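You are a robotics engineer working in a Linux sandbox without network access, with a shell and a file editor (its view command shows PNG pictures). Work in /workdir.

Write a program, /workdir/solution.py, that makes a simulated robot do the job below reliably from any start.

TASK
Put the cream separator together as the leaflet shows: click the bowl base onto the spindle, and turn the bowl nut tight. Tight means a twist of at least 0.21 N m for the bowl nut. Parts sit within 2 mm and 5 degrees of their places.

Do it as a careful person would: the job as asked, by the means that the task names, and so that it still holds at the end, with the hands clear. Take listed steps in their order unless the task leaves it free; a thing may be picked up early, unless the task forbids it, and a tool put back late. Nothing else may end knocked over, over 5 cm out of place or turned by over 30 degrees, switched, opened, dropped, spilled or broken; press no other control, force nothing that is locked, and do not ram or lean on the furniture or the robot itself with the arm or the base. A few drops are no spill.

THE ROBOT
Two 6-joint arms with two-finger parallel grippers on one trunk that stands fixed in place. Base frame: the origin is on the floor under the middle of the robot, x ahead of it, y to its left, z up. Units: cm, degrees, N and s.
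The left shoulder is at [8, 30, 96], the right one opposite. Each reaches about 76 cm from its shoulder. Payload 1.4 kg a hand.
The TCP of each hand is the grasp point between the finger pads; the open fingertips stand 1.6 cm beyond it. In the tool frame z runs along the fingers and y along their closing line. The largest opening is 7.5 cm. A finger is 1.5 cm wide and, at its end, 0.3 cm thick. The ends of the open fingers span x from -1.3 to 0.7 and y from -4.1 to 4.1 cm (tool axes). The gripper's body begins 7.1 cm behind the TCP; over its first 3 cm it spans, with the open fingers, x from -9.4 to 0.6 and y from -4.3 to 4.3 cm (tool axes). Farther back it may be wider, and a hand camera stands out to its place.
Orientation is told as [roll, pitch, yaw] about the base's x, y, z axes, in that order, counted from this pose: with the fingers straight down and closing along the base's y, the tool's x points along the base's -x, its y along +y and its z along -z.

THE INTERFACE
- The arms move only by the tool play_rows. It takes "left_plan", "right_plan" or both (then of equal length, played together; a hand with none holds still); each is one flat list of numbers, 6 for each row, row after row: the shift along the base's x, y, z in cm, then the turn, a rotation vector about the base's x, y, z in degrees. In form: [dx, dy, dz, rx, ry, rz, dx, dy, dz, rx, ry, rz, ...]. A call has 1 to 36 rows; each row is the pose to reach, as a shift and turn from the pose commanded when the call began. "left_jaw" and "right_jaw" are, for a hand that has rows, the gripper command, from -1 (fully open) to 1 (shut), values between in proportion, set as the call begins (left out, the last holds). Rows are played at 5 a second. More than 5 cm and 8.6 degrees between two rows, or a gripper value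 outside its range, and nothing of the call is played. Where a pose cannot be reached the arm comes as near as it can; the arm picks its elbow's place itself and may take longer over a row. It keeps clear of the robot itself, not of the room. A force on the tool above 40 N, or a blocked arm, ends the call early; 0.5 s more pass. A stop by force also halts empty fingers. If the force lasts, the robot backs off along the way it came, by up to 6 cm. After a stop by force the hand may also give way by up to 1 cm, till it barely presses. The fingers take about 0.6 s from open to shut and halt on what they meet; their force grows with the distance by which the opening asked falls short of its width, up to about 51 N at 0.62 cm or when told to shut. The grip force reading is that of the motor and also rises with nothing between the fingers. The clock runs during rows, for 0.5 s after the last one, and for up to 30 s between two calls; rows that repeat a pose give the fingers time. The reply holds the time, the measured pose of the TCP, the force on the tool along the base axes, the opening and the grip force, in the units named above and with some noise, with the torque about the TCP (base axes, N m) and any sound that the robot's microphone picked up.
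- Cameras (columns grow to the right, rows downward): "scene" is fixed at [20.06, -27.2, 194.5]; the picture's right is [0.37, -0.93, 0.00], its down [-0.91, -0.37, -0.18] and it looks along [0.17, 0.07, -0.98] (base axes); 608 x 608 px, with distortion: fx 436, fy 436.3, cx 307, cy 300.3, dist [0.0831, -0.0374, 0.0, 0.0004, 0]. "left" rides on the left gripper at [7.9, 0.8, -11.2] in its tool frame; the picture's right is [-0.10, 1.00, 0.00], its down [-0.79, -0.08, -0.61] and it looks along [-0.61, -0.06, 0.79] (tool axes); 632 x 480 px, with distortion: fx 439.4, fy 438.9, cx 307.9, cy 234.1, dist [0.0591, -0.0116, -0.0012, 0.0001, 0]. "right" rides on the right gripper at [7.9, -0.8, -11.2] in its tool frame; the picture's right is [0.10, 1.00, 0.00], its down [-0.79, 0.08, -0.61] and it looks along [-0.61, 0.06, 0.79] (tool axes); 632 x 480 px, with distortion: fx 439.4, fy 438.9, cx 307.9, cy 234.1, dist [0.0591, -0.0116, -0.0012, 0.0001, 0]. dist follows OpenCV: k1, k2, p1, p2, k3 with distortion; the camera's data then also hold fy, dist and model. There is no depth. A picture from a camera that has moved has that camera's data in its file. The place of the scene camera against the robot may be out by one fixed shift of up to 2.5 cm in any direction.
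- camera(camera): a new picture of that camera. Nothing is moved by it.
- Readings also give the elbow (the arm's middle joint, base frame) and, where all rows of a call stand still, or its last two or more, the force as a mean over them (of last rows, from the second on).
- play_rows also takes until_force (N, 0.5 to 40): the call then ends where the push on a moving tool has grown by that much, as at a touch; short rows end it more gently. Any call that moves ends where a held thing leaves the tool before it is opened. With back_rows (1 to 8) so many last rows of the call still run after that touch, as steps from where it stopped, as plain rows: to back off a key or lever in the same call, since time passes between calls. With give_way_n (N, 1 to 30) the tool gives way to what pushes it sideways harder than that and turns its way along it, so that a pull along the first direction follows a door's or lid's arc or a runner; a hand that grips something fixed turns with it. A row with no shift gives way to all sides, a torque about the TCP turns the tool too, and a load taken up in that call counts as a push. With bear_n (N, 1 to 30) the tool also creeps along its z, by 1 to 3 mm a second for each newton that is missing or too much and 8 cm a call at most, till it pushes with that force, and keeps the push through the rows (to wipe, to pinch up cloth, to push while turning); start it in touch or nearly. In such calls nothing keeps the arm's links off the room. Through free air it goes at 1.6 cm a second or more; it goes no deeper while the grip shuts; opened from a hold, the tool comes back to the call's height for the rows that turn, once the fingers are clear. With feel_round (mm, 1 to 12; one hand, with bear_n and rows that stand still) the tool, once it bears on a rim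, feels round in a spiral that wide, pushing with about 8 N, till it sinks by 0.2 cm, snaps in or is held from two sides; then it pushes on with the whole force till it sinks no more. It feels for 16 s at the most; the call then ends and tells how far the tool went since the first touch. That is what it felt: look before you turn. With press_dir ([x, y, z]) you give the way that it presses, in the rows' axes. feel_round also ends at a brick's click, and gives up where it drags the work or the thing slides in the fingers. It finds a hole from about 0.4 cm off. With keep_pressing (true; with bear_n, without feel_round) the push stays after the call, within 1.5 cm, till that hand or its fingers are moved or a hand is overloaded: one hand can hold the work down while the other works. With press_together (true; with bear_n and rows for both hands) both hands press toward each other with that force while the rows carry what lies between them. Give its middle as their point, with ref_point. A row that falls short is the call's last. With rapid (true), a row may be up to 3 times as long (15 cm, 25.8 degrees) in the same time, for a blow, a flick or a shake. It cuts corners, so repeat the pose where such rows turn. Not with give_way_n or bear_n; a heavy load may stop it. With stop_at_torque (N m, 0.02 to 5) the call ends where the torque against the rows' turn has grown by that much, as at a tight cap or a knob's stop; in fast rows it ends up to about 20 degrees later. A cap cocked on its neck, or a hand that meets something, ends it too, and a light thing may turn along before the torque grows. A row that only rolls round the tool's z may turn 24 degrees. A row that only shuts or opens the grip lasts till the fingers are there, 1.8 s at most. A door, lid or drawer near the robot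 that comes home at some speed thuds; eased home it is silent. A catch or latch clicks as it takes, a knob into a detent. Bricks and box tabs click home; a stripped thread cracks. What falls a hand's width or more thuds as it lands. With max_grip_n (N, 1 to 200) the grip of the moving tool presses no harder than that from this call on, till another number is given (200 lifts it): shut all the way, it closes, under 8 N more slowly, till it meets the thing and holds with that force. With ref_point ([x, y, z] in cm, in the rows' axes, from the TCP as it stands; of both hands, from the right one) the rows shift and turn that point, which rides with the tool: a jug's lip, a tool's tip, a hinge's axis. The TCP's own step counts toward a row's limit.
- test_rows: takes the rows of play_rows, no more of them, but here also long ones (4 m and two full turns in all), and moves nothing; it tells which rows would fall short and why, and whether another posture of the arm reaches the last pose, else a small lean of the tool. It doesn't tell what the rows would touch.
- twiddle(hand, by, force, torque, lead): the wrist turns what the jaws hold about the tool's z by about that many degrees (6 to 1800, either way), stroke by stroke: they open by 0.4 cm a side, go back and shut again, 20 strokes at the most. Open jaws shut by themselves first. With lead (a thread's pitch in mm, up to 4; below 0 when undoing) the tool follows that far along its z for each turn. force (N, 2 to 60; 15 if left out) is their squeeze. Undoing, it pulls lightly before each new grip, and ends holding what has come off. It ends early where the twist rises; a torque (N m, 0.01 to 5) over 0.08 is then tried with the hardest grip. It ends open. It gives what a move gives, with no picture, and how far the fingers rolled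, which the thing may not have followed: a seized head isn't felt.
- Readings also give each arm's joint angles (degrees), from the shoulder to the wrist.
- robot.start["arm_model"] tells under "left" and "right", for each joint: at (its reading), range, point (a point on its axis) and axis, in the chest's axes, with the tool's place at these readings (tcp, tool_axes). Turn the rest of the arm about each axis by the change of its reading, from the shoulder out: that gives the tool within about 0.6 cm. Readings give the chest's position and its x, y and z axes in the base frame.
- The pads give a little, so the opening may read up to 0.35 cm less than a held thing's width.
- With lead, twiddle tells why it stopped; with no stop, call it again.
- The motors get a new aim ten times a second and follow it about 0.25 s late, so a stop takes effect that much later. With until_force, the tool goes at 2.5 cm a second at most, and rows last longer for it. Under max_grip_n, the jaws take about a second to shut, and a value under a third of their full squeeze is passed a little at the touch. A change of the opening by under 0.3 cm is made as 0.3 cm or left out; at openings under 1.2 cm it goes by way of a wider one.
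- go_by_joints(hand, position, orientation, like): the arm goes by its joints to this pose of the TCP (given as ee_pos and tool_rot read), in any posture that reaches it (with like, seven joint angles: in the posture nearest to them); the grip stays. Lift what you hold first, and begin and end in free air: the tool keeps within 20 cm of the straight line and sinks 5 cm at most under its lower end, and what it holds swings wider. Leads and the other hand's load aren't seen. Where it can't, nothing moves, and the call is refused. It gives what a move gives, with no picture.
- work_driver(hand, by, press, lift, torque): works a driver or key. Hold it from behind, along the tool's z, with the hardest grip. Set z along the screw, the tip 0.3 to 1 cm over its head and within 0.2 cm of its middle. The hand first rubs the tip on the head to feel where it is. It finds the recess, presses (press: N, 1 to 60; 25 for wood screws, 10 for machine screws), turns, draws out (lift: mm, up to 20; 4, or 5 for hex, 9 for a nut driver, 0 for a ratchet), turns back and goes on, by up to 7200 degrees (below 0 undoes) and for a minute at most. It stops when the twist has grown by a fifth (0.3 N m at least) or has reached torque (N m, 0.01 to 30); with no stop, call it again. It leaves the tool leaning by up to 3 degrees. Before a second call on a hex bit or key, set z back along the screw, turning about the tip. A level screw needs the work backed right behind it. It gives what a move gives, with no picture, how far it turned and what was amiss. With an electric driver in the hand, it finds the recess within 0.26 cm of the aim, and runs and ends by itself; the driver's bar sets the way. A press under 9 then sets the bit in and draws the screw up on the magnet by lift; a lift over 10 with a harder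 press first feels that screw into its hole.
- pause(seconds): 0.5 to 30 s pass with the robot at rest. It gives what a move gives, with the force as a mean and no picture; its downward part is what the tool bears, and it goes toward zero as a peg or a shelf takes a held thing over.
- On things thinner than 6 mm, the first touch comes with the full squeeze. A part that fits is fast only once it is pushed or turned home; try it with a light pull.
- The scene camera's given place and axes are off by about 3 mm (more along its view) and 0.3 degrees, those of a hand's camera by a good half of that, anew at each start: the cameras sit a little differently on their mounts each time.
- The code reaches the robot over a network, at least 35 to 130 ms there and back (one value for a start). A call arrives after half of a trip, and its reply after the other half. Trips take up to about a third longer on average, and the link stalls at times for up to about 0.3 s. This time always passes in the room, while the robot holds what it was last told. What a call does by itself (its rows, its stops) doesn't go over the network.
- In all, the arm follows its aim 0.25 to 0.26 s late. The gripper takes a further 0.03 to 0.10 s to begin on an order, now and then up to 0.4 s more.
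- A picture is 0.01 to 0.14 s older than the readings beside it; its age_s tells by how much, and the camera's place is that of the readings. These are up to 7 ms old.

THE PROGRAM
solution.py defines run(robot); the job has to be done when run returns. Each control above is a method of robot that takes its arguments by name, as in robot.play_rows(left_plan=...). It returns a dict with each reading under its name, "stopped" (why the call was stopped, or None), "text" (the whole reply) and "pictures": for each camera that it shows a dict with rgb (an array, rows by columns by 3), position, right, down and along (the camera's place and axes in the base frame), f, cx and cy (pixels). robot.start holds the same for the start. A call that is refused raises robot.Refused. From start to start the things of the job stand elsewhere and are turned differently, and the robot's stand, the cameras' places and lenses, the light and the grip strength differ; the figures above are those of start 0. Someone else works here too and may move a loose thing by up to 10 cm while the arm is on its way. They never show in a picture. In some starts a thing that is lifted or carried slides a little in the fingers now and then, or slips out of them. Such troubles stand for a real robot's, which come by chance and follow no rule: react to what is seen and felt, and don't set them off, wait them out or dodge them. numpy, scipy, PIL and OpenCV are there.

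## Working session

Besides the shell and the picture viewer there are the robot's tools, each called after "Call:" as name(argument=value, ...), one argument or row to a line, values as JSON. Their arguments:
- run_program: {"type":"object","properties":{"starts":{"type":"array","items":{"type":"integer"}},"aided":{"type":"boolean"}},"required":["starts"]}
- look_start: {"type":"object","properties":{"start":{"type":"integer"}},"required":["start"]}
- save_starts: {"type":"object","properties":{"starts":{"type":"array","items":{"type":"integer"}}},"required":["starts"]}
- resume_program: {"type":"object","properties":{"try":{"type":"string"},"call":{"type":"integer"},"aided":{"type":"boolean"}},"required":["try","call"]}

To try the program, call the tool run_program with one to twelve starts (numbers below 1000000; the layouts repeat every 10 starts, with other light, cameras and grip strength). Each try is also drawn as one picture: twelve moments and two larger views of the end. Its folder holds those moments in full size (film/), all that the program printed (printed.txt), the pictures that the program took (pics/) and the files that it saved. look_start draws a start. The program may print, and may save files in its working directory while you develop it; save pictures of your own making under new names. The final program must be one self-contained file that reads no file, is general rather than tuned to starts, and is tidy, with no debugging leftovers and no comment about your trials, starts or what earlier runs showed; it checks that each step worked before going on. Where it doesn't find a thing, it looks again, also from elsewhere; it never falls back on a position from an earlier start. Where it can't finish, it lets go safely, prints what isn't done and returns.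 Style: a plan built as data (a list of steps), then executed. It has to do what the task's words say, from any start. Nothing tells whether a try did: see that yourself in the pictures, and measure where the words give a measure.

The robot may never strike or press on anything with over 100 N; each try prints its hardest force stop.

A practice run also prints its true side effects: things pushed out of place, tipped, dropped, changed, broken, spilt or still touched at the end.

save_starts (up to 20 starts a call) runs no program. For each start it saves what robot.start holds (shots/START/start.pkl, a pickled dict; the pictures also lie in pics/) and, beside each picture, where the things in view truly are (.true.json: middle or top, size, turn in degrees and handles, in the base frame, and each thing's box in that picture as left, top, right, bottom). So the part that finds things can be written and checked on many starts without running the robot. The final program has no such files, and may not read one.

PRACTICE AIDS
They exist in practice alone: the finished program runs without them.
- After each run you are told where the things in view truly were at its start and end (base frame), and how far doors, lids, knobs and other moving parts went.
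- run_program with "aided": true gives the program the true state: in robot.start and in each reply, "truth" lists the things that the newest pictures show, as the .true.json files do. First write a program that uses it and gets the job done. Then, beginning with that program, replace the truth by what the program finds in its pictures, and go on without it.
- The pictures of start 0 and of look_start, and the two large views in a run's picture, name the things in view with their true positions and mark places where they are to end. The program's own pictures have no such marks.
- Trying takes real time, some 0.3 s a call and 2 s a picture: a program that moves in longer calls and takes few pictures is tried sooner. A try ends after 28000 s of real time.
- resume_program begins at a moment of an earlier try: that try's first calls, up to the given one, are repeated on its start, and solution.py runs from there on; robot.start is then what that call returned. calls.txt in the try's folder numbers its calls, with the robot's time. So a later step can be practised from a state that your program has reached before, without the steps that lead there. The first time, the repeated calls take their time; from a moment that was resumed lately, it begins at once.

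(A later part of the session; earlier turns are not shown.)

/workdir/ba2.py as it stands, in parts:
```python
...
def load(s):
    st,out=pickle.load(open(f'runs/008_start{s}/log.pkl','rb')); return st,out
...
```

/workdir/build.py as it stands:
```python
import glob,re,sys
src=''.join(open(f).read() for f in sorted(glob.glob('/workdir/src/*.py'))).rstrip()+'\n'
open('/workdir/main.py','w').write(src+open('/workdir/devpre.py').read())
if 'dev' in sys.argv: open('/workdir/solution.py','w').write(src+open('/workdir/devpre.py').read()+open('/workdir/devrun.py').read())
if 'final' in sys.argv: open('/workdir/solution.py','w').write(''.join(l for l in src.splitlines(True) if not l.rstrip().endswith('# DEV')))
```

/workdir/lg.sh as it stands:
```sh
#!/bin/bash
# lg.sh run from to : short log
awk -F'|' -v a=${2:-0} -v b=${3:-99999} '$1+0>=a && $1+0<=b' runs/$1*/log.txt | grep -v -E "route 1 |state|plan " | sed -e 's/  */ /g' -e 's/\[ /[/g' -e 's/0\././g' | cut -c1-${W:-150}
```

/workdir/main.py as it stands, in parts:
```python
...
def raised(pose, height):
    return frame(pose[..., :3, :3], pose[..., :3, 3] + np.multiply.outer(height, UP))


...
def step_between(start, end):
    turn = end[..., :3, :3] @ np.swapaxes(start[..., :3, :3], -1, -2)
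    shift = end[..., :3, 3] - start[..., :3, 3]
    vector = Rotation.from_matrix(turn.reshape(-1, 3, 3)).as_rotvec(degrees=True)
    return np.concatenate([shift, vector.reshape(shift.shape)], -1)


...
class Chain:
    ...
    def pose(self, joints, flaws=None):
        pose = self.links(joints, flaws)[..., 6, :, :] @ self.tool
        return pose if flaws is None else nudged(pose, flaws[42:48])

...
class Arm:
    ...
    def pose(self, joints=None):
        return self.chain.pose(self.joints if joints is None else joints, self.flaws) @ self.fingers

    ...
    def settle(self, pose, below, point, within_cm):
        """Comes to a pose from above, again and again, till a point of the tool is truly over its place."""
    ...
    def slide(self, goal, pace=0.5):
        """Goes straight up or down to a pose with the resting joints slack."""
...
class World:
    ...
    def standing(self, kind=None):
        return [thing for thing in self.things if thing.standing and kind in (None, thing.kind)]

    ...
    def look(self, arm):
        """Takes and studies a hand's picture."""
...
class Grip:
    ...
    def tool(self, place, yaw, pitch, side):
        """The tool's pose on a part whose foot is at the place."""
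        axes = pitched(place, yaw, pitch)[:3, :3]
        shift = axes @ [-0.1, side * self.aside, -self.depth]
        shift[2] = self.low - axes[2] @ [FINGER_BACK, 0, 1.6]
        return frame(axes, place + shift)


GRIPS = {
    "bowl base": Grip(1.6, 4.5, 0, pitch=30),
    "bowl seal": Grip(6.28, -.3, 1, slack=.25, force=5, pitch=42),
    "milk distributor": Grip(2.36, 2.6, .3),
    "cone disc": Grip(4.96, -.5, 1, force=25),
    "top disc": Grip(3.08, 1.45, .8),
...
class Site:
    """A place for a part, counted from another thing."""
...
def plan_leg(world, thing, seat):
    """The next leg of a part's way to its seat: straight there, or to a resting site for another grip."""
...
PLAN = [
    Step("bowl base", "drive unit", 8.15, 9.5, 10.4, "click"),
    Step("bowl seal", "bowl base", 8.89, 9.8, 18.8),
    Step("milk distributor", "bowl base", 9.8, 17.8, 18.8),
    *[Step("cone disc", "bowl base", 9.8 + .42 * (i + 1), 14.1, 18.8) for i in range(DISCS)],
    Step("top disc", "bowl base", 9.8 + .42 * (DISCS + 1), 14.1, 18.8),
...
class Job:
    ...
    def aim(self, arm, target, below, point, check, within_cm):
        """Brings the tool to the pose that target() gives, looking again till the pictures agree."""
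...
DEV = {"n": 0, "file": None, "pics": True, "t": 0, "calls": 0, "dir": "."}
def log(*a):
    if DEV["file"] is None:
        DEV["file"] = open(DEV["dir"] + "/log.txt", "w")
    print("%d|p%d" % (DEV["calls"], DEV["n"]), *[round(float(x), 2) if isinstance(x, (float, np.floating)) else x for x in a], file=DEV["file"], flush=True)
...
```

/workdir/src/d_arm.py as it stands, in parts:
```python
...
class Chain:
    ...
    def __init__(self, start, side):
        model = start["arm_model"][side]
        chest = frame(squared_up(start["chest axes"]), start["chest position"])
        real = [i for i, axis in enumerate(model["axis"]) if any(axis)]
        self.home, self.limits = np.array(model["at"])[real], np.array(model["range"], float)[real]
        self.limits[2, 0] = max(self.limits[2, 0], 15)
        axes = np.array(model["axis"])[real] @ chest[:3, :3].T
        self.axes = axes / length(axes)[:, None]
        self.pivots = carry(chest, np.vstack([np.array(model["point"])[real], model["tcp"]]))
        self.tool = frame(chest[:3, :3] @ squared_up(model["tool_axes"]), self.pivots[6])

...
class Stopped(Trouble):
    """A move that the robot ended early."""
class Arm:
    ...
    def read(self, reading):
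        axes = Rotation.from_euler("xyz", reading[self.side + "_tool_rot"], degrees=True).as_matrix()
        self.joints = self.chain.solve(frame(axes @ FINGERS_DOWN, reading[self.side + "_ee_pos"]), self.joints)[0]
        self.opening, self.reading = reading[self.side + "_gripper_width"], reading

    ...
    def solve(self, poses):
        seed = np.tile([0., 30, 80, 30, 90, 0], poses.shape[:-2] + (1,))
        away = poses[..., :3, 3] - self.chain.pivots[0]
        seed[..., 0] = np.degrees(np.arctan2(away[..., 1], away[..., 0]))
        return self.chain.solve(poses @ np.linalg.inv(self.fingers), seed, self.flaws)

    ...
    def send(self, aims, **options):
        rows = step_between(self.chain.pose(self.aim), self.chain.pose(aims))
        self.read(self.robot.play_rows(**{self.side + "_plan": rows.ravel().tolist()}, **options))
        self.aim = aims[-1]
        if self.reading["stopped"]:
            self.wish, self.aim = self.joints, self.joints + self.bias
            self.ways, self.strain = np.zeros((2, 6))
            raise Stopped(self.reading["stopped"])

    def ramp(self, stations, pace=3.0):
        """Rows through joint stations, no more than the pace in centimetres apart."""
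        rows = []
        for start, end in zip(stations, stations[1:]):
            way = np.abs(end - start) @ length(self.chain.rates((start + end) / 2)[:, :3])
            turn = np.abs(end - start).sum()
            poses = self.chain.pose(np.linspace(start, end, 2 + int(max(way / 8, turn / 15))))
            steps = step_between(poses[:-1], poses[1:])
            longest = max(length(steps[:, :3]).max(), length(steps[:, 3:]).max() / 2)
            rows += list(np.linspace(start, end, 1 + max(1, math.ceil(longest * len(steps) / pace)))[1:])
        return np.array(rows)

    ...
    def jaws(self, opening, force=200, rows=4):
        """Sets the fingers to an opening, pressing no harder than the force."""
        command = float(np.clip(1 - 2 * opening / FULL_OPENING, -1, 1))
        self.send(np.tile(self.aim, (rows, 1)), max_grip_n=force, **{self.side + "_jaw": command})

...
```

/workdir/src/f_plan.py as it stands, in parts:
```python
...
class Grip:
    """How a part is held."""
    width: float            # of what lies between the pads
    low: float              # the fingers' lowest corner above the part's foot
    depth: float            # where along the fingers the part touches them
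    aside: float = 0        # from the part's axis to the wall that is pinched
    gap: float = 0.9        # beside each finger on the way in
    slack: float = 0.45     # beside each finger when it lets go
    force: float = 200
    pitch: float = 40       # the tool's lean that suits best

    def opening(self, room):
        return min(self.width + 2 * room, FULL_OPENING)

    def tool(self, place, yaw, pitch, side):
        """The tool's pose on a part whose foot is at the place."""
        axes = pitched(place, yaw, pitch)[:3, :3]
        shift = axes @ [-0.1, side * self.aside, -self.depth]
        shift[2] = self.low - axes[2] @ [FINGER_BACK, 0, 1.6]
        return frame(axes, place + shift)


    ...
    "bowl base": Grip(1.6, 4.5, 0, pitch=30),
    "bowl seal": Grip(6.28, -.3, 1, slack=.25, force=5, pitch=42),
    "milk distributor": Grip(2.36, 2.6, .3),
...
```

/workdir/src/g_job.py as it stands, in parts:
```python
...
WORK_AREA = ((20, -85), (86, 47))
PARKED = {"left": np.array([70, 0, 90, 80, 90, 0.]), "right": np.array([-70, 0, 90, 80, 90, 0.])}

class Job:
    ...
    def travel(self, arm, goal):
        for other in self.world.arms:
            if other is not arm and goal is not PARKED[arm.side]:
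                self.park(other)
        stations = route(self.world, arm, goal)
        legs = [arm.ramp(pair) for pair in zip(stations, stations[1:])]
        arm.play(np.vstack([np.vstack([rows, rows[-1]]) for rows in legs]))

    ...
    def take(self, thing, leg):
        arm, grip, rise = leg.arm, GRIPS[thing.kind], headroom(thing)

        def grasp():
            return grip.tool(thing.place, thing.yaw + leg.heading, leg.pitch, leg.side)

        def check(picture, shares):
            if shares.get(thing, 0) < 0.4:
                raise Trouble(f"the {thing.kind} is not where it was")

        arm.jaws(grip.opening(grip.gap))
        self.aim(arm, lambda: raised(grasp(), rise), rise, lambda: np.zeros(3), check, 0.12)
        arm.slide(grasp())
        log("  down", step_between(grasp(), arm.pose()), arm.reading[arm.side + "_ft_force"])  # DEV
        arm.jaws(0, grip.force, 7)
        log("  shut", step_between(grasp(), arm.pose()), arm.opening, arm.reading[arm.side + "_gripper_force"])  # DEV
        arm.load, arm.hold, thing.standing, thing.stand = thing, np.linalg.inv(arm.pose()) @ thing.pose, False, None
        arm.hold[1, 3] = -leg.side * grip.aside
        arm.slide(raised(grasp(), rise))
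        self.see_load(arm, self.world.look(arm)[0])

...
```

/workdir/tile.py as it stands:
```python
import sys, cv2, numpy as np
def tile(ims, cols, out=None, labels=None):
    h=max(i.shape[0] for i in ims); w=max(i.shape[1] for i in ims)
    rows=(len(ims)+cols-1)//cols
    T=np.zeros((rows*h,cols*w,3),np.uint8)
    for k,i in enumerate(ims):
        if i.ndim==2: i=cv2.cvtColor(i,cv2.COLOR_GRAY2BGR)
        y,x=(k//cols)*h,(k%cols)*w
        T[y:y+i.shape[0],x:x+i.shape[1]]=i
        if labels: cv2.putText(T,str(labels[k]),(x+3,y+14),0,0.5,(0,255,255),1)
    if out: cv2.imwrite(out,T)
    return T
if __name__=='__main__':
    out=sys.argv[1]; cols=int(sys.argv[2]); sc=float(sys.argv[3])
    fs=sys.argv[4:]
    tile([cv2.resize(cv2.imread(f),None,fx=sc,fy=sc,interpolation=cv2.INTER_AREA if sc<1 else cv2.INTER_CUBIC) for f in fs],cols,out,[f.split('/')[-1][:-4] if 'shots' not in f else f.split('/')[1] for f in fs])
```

View /workdir/v/t.jpg

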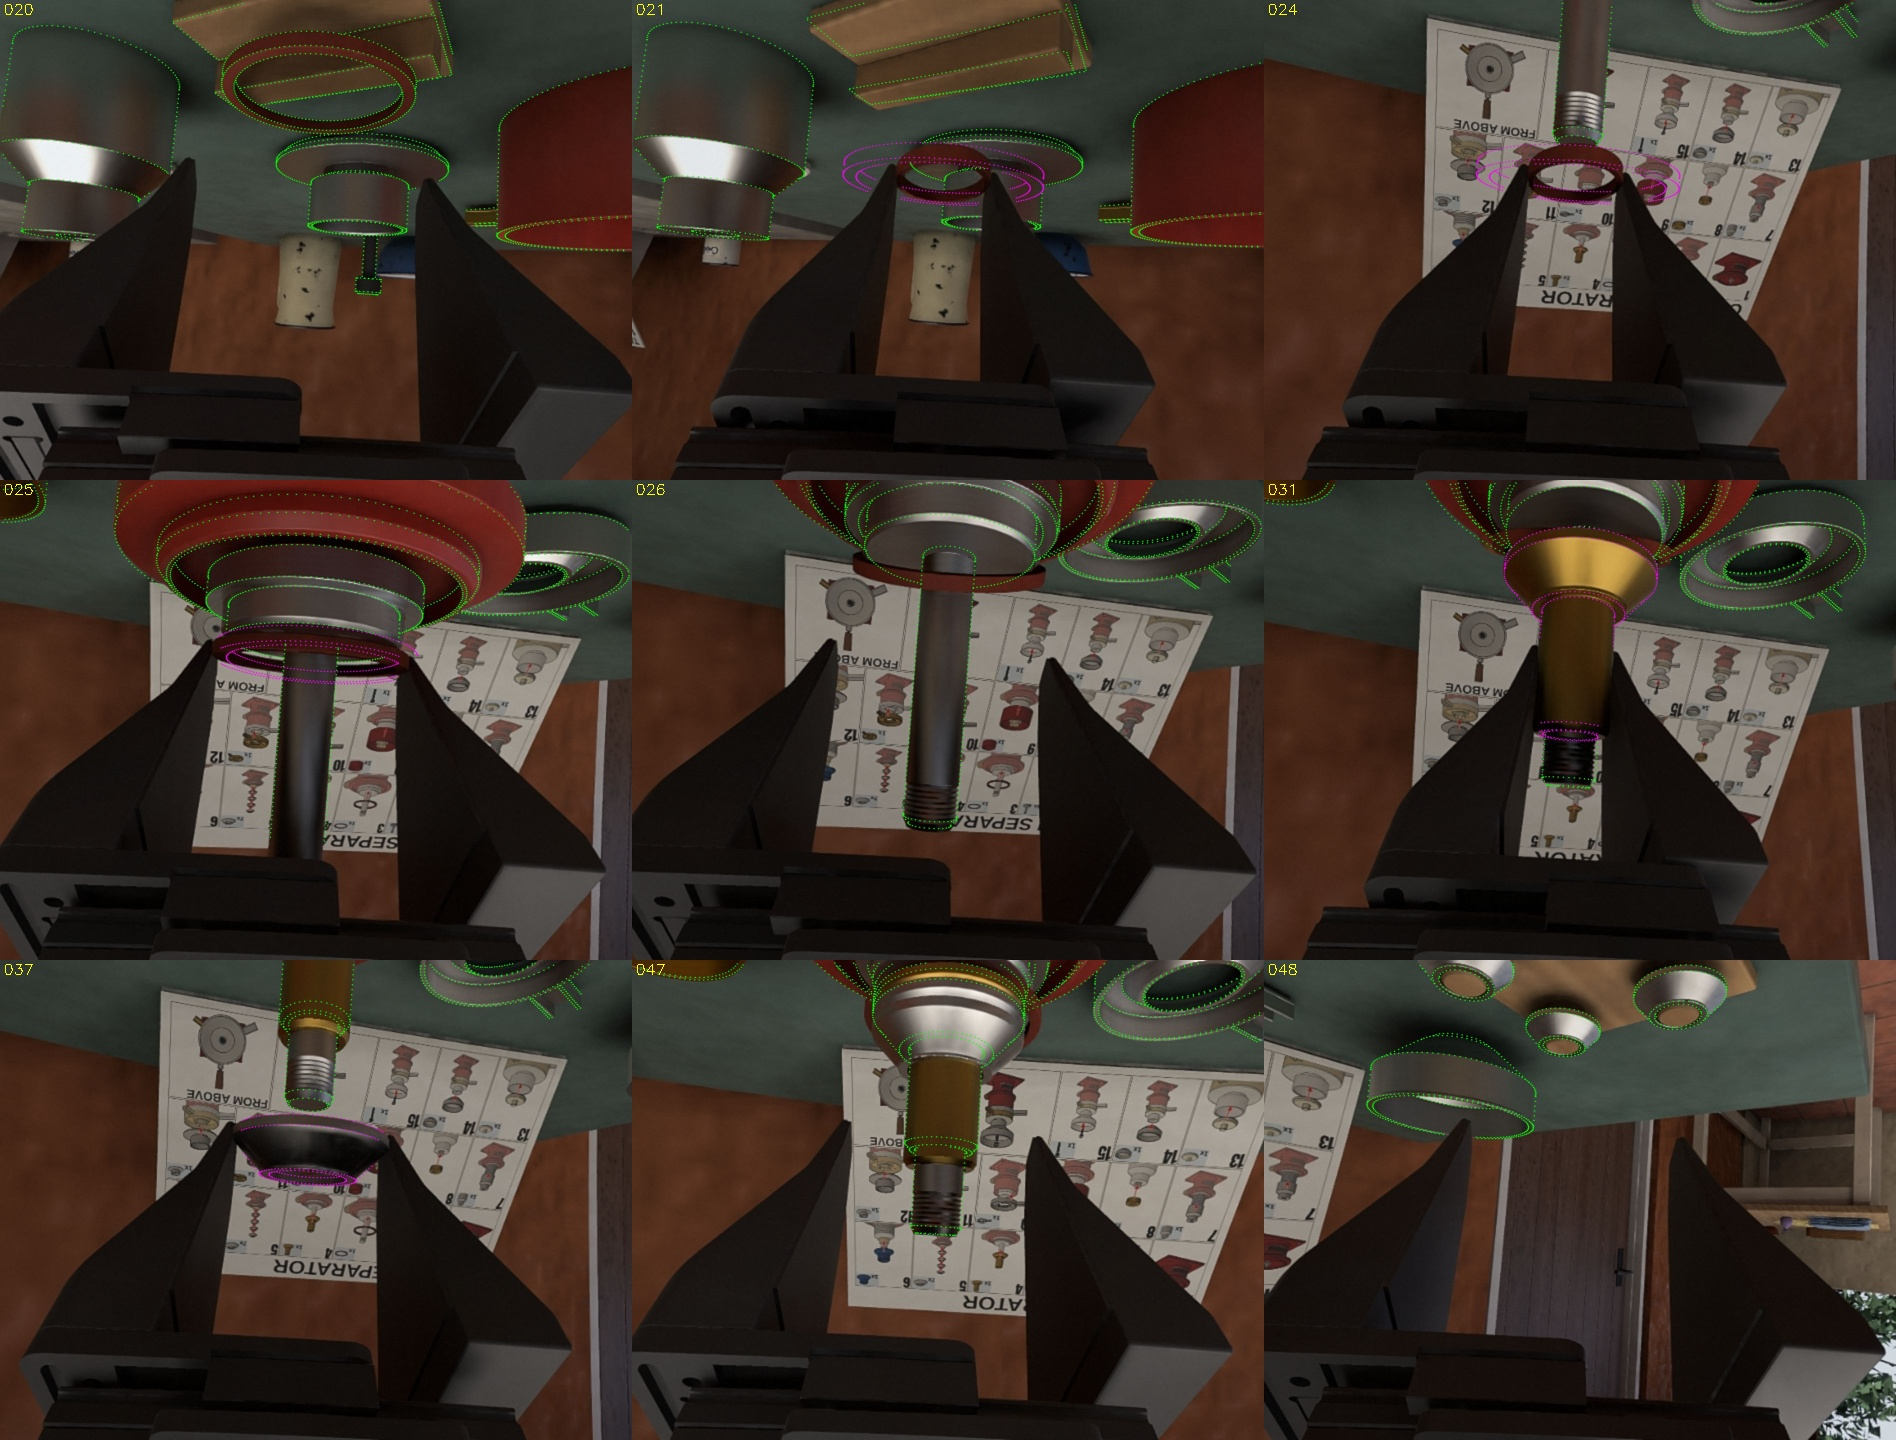

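```bash
cd /workdir && cat > tape.py <<'E'
import pickle,glob,sys
def tape(run):
    f=open(glob.glob(f'/workdir/runs/{run}*/tape.pkl')[0],'rb')
    while True:
        try: yield pickle.load(f)
        except EOFError: return
if __name__=='__main__':
    for n,name,kw,r in tape(sys.argv[1]):
        if str(n) in sys.argv[2:]: print(n,name,{k:(len(v)//6 if isinstance(v,list) and 'plan' in k else v) for k,v in kw.items()},r['stopped'],'\n'.join(l for l in r['text'].splitlines() if not l.startswith(('left','chest'))))
E
python3 tape.py 012 167; python3 - <<'E'
import sys; sys.path.insert(0,'/workdir')
from tape import tape
for n,name,kw,r in tape('012'):
    if n==167: print(r.keys())
    x=[l for l in r['text'].splitlines() if not l.startswith(('left_','right_','chest','time_s','right joints','left joints'))]
    if x and name!='camera': print(n,x)
E
du -sh runs/012_start32/*; df -h /workdir | tail -1
```

```text
167 play_rows {'right_plan': 27} None time_s: 368.1
right_ee_pos: [39.76, 11.01, 84.89]
right_tool_rot: [-1.9, -46.6, 53.2]
right_ft_force: [-1.2, -1.7, 0.4]
right_torque: [0.03, -0.01, -0.03]
right_gripper_width: 6.73
right_gripper_force: 0.0
right_joint angles: [50.7, 34.9, 0.0, 100.1, -1.6, 90.1, -1.7]
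right_elbow: [16.78, -16.81, 117.7]
right hand out of reach, approached as far as the arm can: row 22 (row 22: the arm would meet the other arm; short by 0.4 cm and 0.0 degrees)
right joints allow a turn about the tool's z of: [120.0, 0.0]
49 ['heard: snap']
dict_keys(['stopped', 'text', 'time_s', 'left_ee_pos', 'left_tool_rot', 'left_ft_force', 'left_torque', 'left_gripper_width', 'left_gripper_force', 'left_joint angles', 'left_elbow', 'right_ee_pos', 'right_tool_rot', 'right_ft_force', 'right_torque', 'right_gripper_width', 'right_gripper_force', 'right_joint angles', 'right_elbow', 'right hand out of reach, approached as far as the arm can', "right joints allow a turn about the tool's z of", 'chest position', 'chest axes', 'pictures'])
167 ['right hand out of reach, approached as far as the arm can: row 22 (row 22: the arm would meet the other arm; short by 0.4 cm and 0.0 degrees)']
168 ['right hand out of reach, approached as far as the arm can: row 3 (row 3: the arm would meet the other arm; short by 0.8 cm and 1.0 degrees)']
169 ['right hand out of reach, approached as far as the arm can: row 7 (row 7: the arm would meet the other arm; short by 0.3 cm and 0.0 degrees)']
170 ['right hand out of reach, approached as far as the arm can: row 8 (row 8: the arm would meet the other arm; short by 0.7 cm and 0.0 degrees)']
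171 ['right hand out of reach, approached as far as the arm can: row 8 (row 8: the arm would meet the other arm; short by 0.8 cm and 0.0 degrees)']
172 ['right hand out of reach, approached as far as the arm can: row 8 (row 8: the arm would meet the other arm; short by 0.5 cm and 0.0 degrees)']
173 ['right hand out of reach, approached as far as the arm can: row 8 (row 8: the arm would meet the other arm; short by 0.4 cm and 0.0 degrees)']
174 ['right hand out of reach, approached as far as the arm can: row 8 (row 8: the arm would meet the other arm; short by 0.7 cm and 0.0 degrees)']
175 ['right hand out of reach, approached as far as the arm can: row 8 (row 8: the arm would meet the other arm; short by 0.3 cm and 0.0 degrees)']
4.0K	runs/012_start32/calls.txt
4.6M	runs/012_start32/dev
2.5M	runs/012_start32/film
1.1M	runs/012_start32/film.png
24K	runs/012_start32/log.txt
18M	runs/012_start32/pics
4.0K	runs/012_start32/printed.txt
80K	runs/012_start32/solution.py
7.4M	runs/012_start32/state
43M	runs/012_start32/tape.pkl
/dev/vda        252G  2.2G   79G   3% /
```

```bash
cd /workdir && python3 - <<'E'
import pickle
st,_=pickle.load(open('runs/010_start21/log.pkl','rb'))
for h in('left','right'): m=st['arm_model'][h]; print(h,m['axis'],m['range'],m['at'])
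s=open('/workdir/src/d_arm.py').read()
s=s.replace("seed[..., 0] = np.degrees(np.arctan2(away[..., 1], away[..., 0]))","seed[..., 0] = np.degrees(np.arctan2(away[..., 1], away[..., 0])) * self.chain.axes[0, 2]")
i=s.index('        if self.reading["stopped"]:'); j=s.index("    def ramp(")
s=s[:i]+'''        short = "out of reach" in self.reading["text"]
        if short or self.reading["stopped"]:
            why, self.wish, self.aim = self.reading["stopped"] or "out of reach", self.joints, self.joints
            self.ways, self.strain = np.zeros((2, 6))
            log("   SHORT" if short else "   ", [line for line in self.reading["text"].splitlines() if "reach" in line])  # DEV
            if short:
                self.read(self.robot.go_by_joints(
                    hand=self.side, position=self.reading[self.side + "_ee_pos"],
                    orientation=self.reading[self.side + "_tool_rot"], like=self.reading[self.side + "_joint angles"]))
            raise Stopped(why)

'''+s[j:]
open('/workdir/src/d_arm.py','w').write(s)
s=open('/workdir/src/g_job.py').read()
s=s.replace('PARKED = {"left": np.array([70, 0, 90, 80, 90, 0.]), "right": np.array([-70, 0, 90, 80, 90, 0.])}','PARKED = np.array([-70, 0, 90, 80, 90, 0.])').replace('PARKED[arm.side]','PARKED')
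s=s.replace("arm.jaws(0, grip.force, 7)","arm.jaws(grip.shut, grip.force, 7)")
open('/workdir/src/g_job.py','w').write(s)
s=open('/workdir/src/f_plan.py').read()
s=s.replace("    force: float = 200\n","    shut: float = 0         # the opening asked for, which only a soft part needs\n    force: float = 200\n").replace("slack=.25, force=5, pitch=42","slack=.25, shut=6.0, pitch=42")
open('/workdir/src/f_plan.py','w').write(s)
E
python3 build.py dev; ls runs/012_start32/state; echo 'RESUME=("012",53); LAST=12' > cfg.py
```

```text
left [[0.0, 0.0, -1.0], [0.4603, 0.8877, 0.0], [0.0, 0.0, 0.0], [0.4603, 0.8877, 0.0], [0.4603, 0.8877, 0.0], [0.8877, -0.4603, -0.0146], [0.0163, -0.0002, 0.9999]] [[-148.0, 173.0], [-88.0, 118.0], [0.0, 0.0], [2.0, 175.0], [-88.0, 88.0], [2.0, 178.0], [-118.0, 118.0]] [27.41, 9.23, 0.0, 90.7, 80.9, 89.58, 27.02]
right [[0.0, 0.0, 1.0], [0.5574, 0.8302, 0.0], [0.0, 0.0, 0.0], [0.5574, 0.8302, 0.0], [0.5574, 0.8302, 0.0], [-0.8302, 0.5574, -0.0006], [-0.0029, -0.0055, -1.0]] [[-148.0, 173.0], [-88.0, 118.0], [0.0, 0.0], [2.0, 175.0], [-88.0, 88.0], [2.0, 178.0], [-118.0, 118.0]] [-33.88, 4.86, 0.0, 95.86, 79.24, 90.35, -33.69]
0024.pkl
0046.pkl
0053.pkl
0082.pkl
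0085.pkl
0105.pkl
0108.pkl
0139.pkl
0142.pkl
0162.pkl
0165.pkl
```

Call:
resume_program(
  try="012_start32",
  call=53,
)

```text
start 32: the program ran to its end; ended at 552 s after 200 calls; force stops 0; side effects: none; picture: runs/013_start32/film.png
truly, at the start (base frame, cm): bowl seal middle [43.5, -38.0, 76.2], turned -90.0 degrees; milk distributor middle [48.2, -12.0, 76.7], turned -88.0 degrees; cone disc middle [42.5, 23.4, 76.7], turned -89.0 degrees; cone disc middle [42.7, 15.2, 76.7], turned -89.0 degrees; cone disc middle [42.9, 7.0, 76.7], turned -89.0 degrees; cone disc middle [43.1, -1.2, 76.7], turned -89.0 degrees; cone disc middle [50.7, 23.6, 76.7], turned -89.0 degrees; cone disc middle [50.9, 15.4, 76.7], turned -89.0 degrees; cone disc middle [51.1, 7.2, 76.7], turned -89.0 degrees; top disc middle [51.3, -1.0, 77.6], turned -89.0 degrees; bowl hood middle [43.2, -48.2, 77.6], turned -121.0 degrees; bowl guard middle [54.4, -28.1, 76.7], turned -98.0 degrees; skim spout middle [67.4, 6.5, 75.2], turned 73.0 degrees; cream spout middle [70.6, -29.3, 75.2], turned -73.0 degrees; float chamber middle [57.5, -41.5, 76.2], turned -90.0 degrees; milk float middle [54.0, -57.5, 75.0], turned -101.0 degrees
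truly, at the end (base frame, cm): bowl seal middle [43.6, -38.1, 76.2], turned -86.0 degrees; milk distributor middle [58.5, -13.0, 86.6], turned -87.0 degrees; cone disc middle [58.6, -13.0, 87.1], turned -129.0 degrees; cone disc middle [58.6, -13.0, 85.8], turned -119.0 degrees; cone disc middle [58.6, -13.0, 85.4], turned -104.0 degrees; cone disc middle [58.6, -13.0, 85.0], turned -104.0 degrees; cone disc middle [50.5, 23.5, 76.7], turned -88.0 degrees; cone disc middle [58.6, -13.0, 86.7], turned -132.0 degrees; cone disc middle [58.6, -13.0, 86.2], turned -89.0 degrees; top disc middle [51.1, -1.0, 77.6], turned -89.0 degrees; bowl hood middle [43.2, -48.2, 77.6], turned -121.0 degrees; bowl guard middle [54.4, -28.1, 76.7], turned -98.0 degrees; skim spout middle [67.4, 6.5, 75.2], turned 73.0 degrees; cream spout middle [70.6, -29.3, 75.2], turned -73.0 degrees; float chamber middle [57.5, -41.5, 76.2], turned -90.0 degrees; milk float middle [54.0, -57.5, 75.0], turned -101.0 degrees
.look(arm))
    ~~~~~^^^^^^^^^^^^^^^^^^^^^^^
  File "solution.py", line 1469, in check
    raise Trouble(f"the {thing.kind} is not where it was")
<run_path>.Trouble: the cone disc is not where it was

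real 507 calls 253 pics 72
```

```bash
cd /workdir && ./lg.sh 013 53 72 | grep -v settle; ./lg.sh 013 73 260 | grep -E "LEG|lowered|left |down|shut|STOP|SHORT"; ./lg.sh 013 245 260;  D=runs/013_start32/dev; python3 tile.py v/t.jpg 3 0.5 $D/020.jpg $D/021.jpg $D/025.jpg $D/069.jpg $D/070.jpg $D/072.jpg
```

```text
53|p18 LEG bowl seal right 45 0 swing -17.48 2.45 to [58.64 -13.34 82.89]
55|p18 route 3 -.81
59|p19 look right jump [.05 -.1 .01 -.07 -.01 -. ] guar91 crea61 seal98 stan64 hood77 stop89 cham72
59|p19 aim 0 .2
61|p20 look right jump [.01 . -.01 . -. .01] guar91 crea61 seal98 stan71 hood76 stop83 cham72
61|p20 aim 1 .05
62|p20 down [-.12 -.04 -.02 .07 -.3 .16] [-.9, -.4, 1.3]
63|p20 shut [-.01 -.05 .04 .05 -.63 .1 ] 6.01 .7
65|p21 look right jump [-.01 .02 -.03 .02 .03 .02] guar94 crea54 stan63 hood71 stop81 cham72
65|p21 load .17 moved [.83 .02 .26 1.41 .91 -1.47] tilt 2.24 opening 5.98
65|p21 route 3 -.3
68|p22 look right jump [.03 -. .03 .03 -.05 -.04] base82 skim59
68|p22 load .36 moved [-. -. -.03 -.05 .05 .05] tilt .85 opening 5.98
68|p22 aim 0 .34
78|p24 lowered [.51 .28 .39 -.3 .43 .05]
81|p25 left .51 [-.1 -.04 -.12] .54 [-.28 -.12 -.18 2.08 -4.08 .05]
81|p25 LEG milk distributor right 40 0 swing -2.69 2.48 to [58.62 -13.37 83.8 ]
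89|p27 down [-.17 -.1 -.1 -.11 -.09 .13] [.0, -.1, 1.1]
90|p27 shut [-.2 -.11 -.16 -.22 -.03 .07] 2.25 49.8
111|p32 lowered [-.08 -.04 .15 -.03 .47 .1 ]
114|p33 left .55 [.01 .02 .05] .87 [-.01 .02 .19 .24 -.34 .11]
114|p33 LEG cone disc right 45 0 swing 2.61 2.48 to [58.62 -13.38 84.22]
122|p35 down [-.03 .1 .3 -.02 .03 .19] [.0, -.1, .8]
123|p35 shut [-.02 .08 .29 -.07 -.01 .12] 4.77 24.6
136|p39 lowered [.05 .16 .53 1.13 -3.46 .22]
139|p40 left .27 [. -. -.] .88 [.06 .05 .15 .06 .44 .16]
139|p40 LEG cone disc right 45 0 swing -4.69 2.47 to [58.62 -13.36 84.64]
146|p42 down [.04 -.03 .2 -.03 -.22 .11] [.9, .6, 2.0]
147|p42 shut [.09 -.01 .1 .1 -.36 .12] 4.82 22.4
162|p46 lowered [.21 .12 .22 .36 -.63 .05]
165|p47 left .58 [.03 .03 .06] .69 [.03 .05 .12 .96 -1.6 .04]
165|p47 LEG cone disc right 45 0 swing -.59 2.46 to [58.61 -13.36 85.06]
170|p48 down [.24 -.06 .09 -.11 -.21 -.02] [.3, .5, .3]
171|p48 shut [.28 -.05 .04 -.03 -.27 -.02] 4.8 24.8
183|p52 lowered [.21 .15 .43 -.42 .39 .14]
186|p53 left .54 [.03 .02 .04] .86 [.06 .07 .18 -1.52 1.06 .14]
186|p53 LEG cone disc right 40 0 swing -19.17 2.47 to [58.6 -13.37 85.48]
194|p55 down [-. .06 -.01 .03 -.03 -.08] [.1, .5, .9]
195|p55 shut [.03 .03 -.22 -.04 -.06 -.15] 4.8 21.6
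204|p58 lowered [.18 .09 .45 -1.21 4.15 -.23]
207|p59 left .33 [-.02 .01 -. ] .61 [.03 .02 .15 2.21 -.78 -.27]
207|p59 LEG cone disc right 40 0 swing 14.99 2.46 to [58.59 -13.36 85.9 ]
212|p60 down [.14 -.1 -.16 -.31 -.04 -.29] [-2.2, -1.2, .8]
213|p60 shut [.18 -.01 -.15 -.17 -.2 -.26] 4.9 23.2
224|p64 lowered [.14 .12 .12 .01 -.11 -.14]
227|p65 left .29 [-. . .] .83 [.05 .08 .17 .02 .61 -.13]
227|p65 LEG cone disc right 40 0 swing 4.64 2.47 to [58.59 -13.37 86.32]
234|p67 down [.03 -.04 .11 -.16 -.15 .1 ] [.3, .0, .1]
235|p67 shut [.1 -.01 -.16 .07 -.35 .04] 4.89 22.5
244|p70 lowered [.22 .15 .63 1.96 -.29 -.12]
247|p71 left .37 [.02 .01 .01] .69 [.11 .05 .18 .84 -1.56 -.11]
247|p71 LEG cone disc left 40 0 swing -1.52 .19 to [43.26 -1.48 76.1 ]
253|p72 look left jump [.09 .14 .16 -.01 -.24 -.05] tank56 peg11 disc21 peg55 skim44
247|p71 look right jump [-. .03 -.05 -.07 .11 -.01] dist33 crea57 seal37 base46 disc34 disc37 disc43 disc39 disc44 disc60 unit33 skim58
247|p71 left .37 [.02 .01 .01] .69 [.11 .05 .18 .84 -1.56 -.11]
247|p71 LEG cone disc left 40 0 swing -1.52 .19 to [43.26 -1.48 76.1 ]
248|p71 route 20 .12
252|p71 settle [-.08 .1 -.12] err [.12 -.09 -.08 -.05 .06 .21] bias [. . . . . .]
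253|p72 look left jump [.09 .14 .16 -.01 -.24 -.05] tank56 peg11 disc21 peg55 skim44
253|p72 Traceback (most recent call last):
```

View /workdir/v/t.jpg

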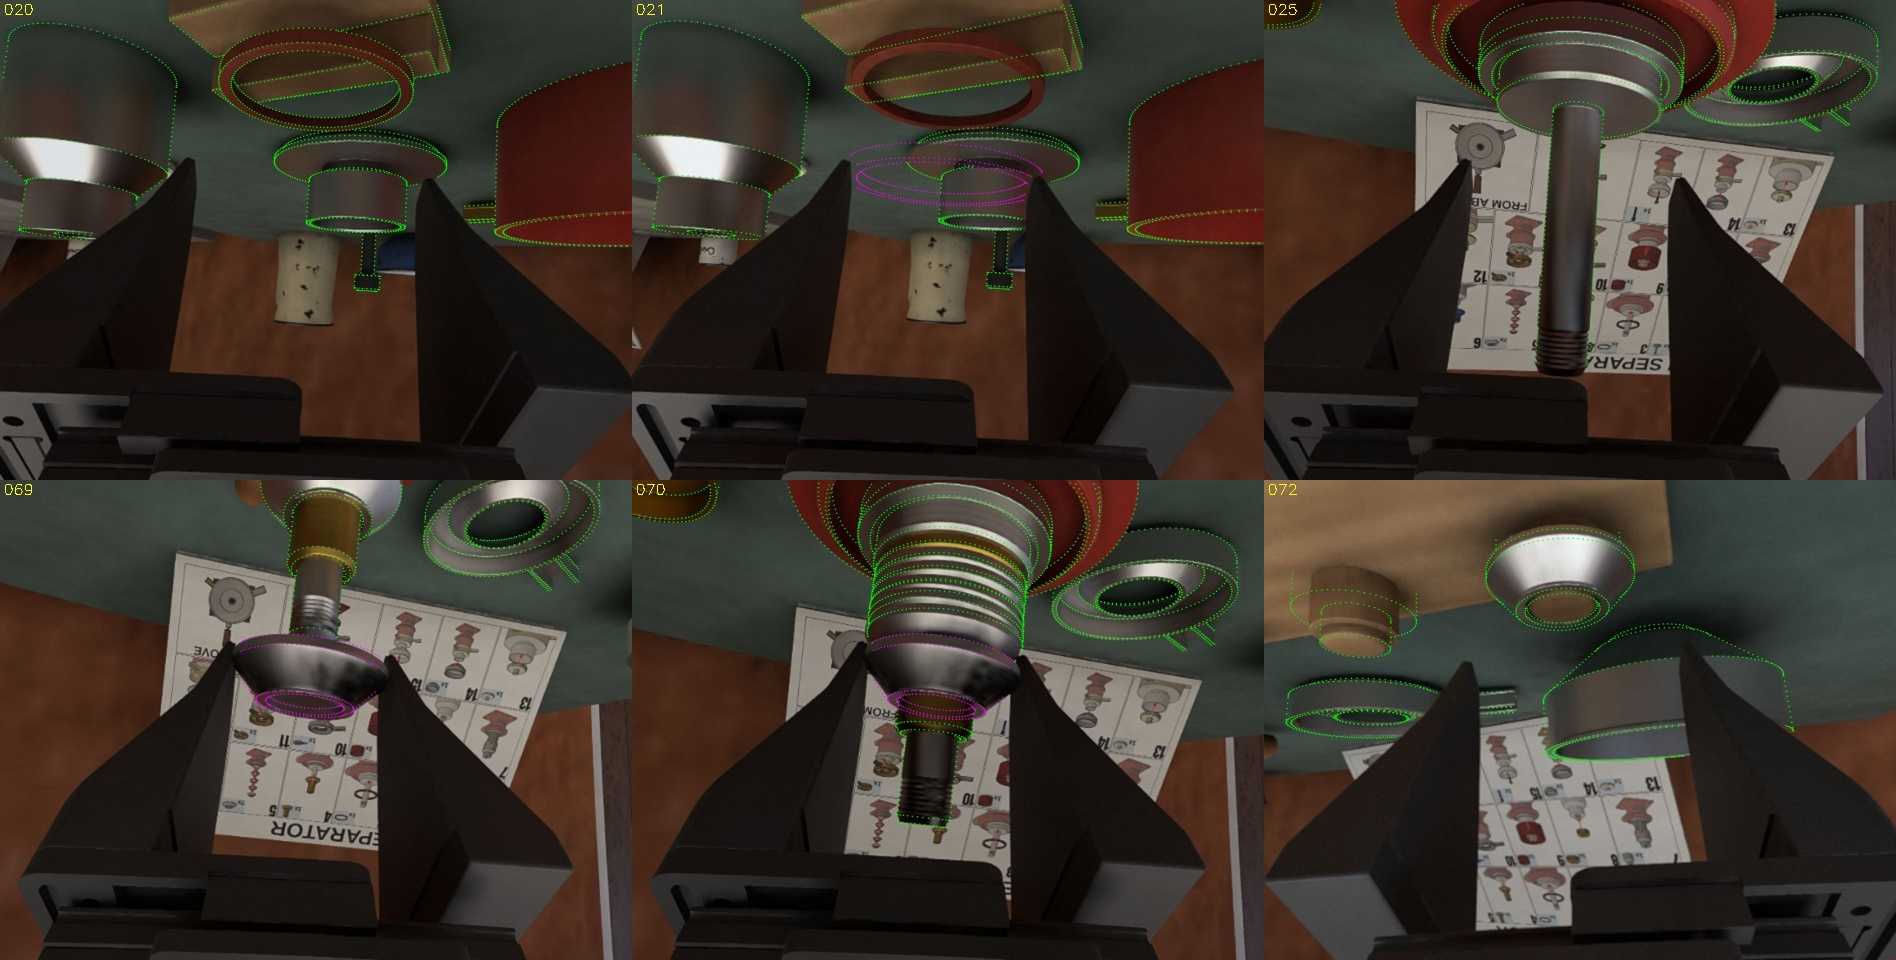

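```bash
cd /workdir && cat > cfg.py <<'E'
RESUME=("012",53); LAST=0
def resume(robot,job,s):
    w=job.world; step=PLAN[1]; thing=w.standing("bowl seal")[0]; arm=w.arms[0]; grip=GRIPS[thing.kind]
    seat=Site(w.standing(step.onto)[0], step.seat, step.hover-step.seat, step.mouth-step.seat)
    leg=plan_leg(w,thing,seat); rise=3
    grasp=lambda: grip.tool(thing.place, thing.yaw+leg.heading, leg.pitch, leg.side)
    arm.jaws(7.5)
    job.aim(arm, lambda: raised(grasp(), rise), rise, lambda: np.zeros(3), lambda *a: 0, 0.12)
    for o in (6.0,5.85,5.7,5.5,5.2):
        arm.slide(grasp()); log("down", step_between(grasp(), arm.pose()))
        arm.jaws(o,200,6); log("shut",o,arm.opening,arm.reading["right_gripper_force"])
        w.look(arm)
        arm.slide(raised(grasp(),1.5)); log("up",arm.opening,arm.reading["right_gripper_force"])
        w.look(arm)
        arm.slide(grasp()); arm.jaws(7.5); arm.slide(raised(grasp(),rise))
        arm.settle(raised(grasp(),rise),rise,np.zeros(3),.12)
    return 0
E
```

```text
(no output)
```

Call:
resume_program(
  try="012_start32",
  call=53,
)

```text
start 32: the program ran to its end; ended at 219 s after 53 calls; force stops 0; side effects: none; picture: runs/014_start32/film.png
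truly, at the start (base frame, cm): bowl seal middle [43.5, -38.0, 76.2], turned -90.0 degrees; milk distributor middle [48.2, -12.0, 76.7], turned -88.0 degrees; cone disc middle [42.5, 23.4, 76.7], turned -89.0 degrees; cone disc middle [42.7, 15.2, 76.7], turned -89.0 degrees; cone disc middle [42.9, 7.0, 76.7], turned -89.0 degrees; cone disc middle [43.1, -1.2, 76.7], turned -89.0 degrees; cone disc middle [50.7, 23.6, 76.7], turned -89.0 degrees; cone disc middle [50.9, 15.4, 76.7], turned -89.0 degrees; cone disc middle [51.1, 7.2, 76.7], turned -89.0 degrees; top disc middle [51.3, -1.0, 77.6], turned -89.0 degrees; bowl hood middle [43.2, -48.2, 77.6], turned -121.0 degrees; bowl guard middle [54.4, -28.1, 76.7], turned -98.0 degrees; skim spout middle [67.4, 6.5, 75.2], turned 73.0 degrees; cream spout middle [70.6, -29.3, 75.2], turned -73.0 degrees; float chamber middle [57.5, -41.5, 76.2], turned -90.0 degrees; milk float middle [54.0, -57.5, 75.0], turned -101.0 degrees
truly, at the end (base frame, cm): bowl seal middle [41.8, -37.2, 75.6], turned -70.0 degrees; milk distributor middle [48.2, -12.0, 76.7], turned -88.0 degrees; cone disc middle [42.5, 23.4, 76.7], turned -89.0 degrees; cone disc middle [42.7, 15.2, 76.7], turned -89.0 degrees; cone disc middle [42.9, 7.0, 76.7], turned -89.0 degrees; cone disc middle [43.1, -1.2, 76.7], turned -89.0 degrees; cone disc middle [50.7, 23.6, 76.7], turned -89.0 degrees; cone disc middle [50.9, 15.4, 76.7], turned -89.0 degrees; cone disc middle [51.1, 7.2, 76.7], turned -89.0 degrees; top disc middle [51.3, -1.0, 77.6], turned -89.0 degrees; bowl hood middle [43.2, -48.2, 77.6], turned -121.0 degrees; bowl guard middle [54.4, -28.1, 76.7], turned -98.0 degrees; skim spout middle [67.4, 6.5, 75.2], turned 73.0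 degrees; cream spout middle [70.6, -29.3, 75.2], turned -73.0 degrees; float chamber middle [57.5, -41.5, 76.2], turned -90.0 degrees; milk float middle [54.0, -57.5, 75.0], turned -101.0 degrees
real 90 calls 106 pics 29
```

```bash
cd /workdir && ./lg.sh 014 53 200 | grep -v -E "settle|aim"; python3 - <<'E'
import cv2,glob
from tile import tile
fs=sorted(glob.glob('/workdir/runs/014*/dev/*.jpg'))[-10:]
tile([cv2.imread(f)[60:560,330:980] for f in fs[0::2]+fs[1::2]],5,'v/t.png',[f[-7:-4] for f in fs[0::2]+fs[1::2]])
cv2.imwrite('v/t.jpg',cv2.resize(cv2.imread('v/t.png'),None,fx=.6,fy=.6,interpolation=cv2.INTER_AREA))
E
```

```text
55|p18 route 3 -.81
59|p19 look right jump [.06 -.11 . -.06 -.03 -. ] guar91 crea83 seal99 stan71 hood72 stop83 cham78
60|p19 down [-.15 -.05 -.01 .03 .04 .03]
61|p19 shut 6.0 6.01 1.0
62|p20 look right jump [.02 .06 -. .01 -.05 .1 ] guar73 crea56 seal67 stan70 hood67 stop80 cham68
63|p20 up 5.98 .0
64|p21 look right jump [-. -.03 -.04 .02 .05 -.08] guar84 crea60 seal33 stan59 hood71 stop80 cham76
69|p21 down [-.08 .03 .14 -.19 -.28 -.03]
70|p21 shut 5.85 5.82 .4
71|p22 look right jump [.05 .06 .05 . . .12] guar71 crea70 seal35 stan59 hood73 stop77 cham68
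72|p22 up 5.82 .1
73|p23 look right jump [-.03 .02 -.04 .04 .05 .04] guar65 crea42 seal34 stan49 hood59 stop80 cham65
78|p23 down [-.17 .06 .01 -.04 -.19 .21]
79|p23 shut 5.7 5.7 .1
80|p24 look right jump [. -.02 .01 -.03 -.03 -.03] guar79 crea70 seal22 stan49 hood74 stop79 cham52
81|p24 up 5.7 .0
82|p25 look right jump [-.03 -.06 -.04 .02 .06 -.1 ] guar69 crea75 seal31 stan27 hood64 stop84 cham69
87|p25 down [-.15 -.03 .13 -.17 -.24 .2 ]
88|p25 shut 5.5 5.5 .1
89|p26 look right jump [.01 .06 .01 -.05 -.05 .11] guar51 crea77 seal23 stan49 hood34 stop43 cham56
90|p26 up 5.5 .0
91|p27 look right jump [-.01 -.04 -.03 -. .06 -.04] guar79 crea63 seal25 stan23 hood70 stop78 cham74
98|p27 down [-.04 .01 .07 .04 -.03 -.09]
99|p27 shut 5.2 5.19 .1
100|p28 look right jump [. -.06 .02 .01 -.01 -.1 ] guar70 crea69 seal27 stan24 hood79 stop83 cham71
101|p28 up 5.19 .0
102|p29 look right jump [.01 .11 -.03 .03 .05 .14] guar62 crea60 seal23 stan15 hood42 stop60 cham62
```

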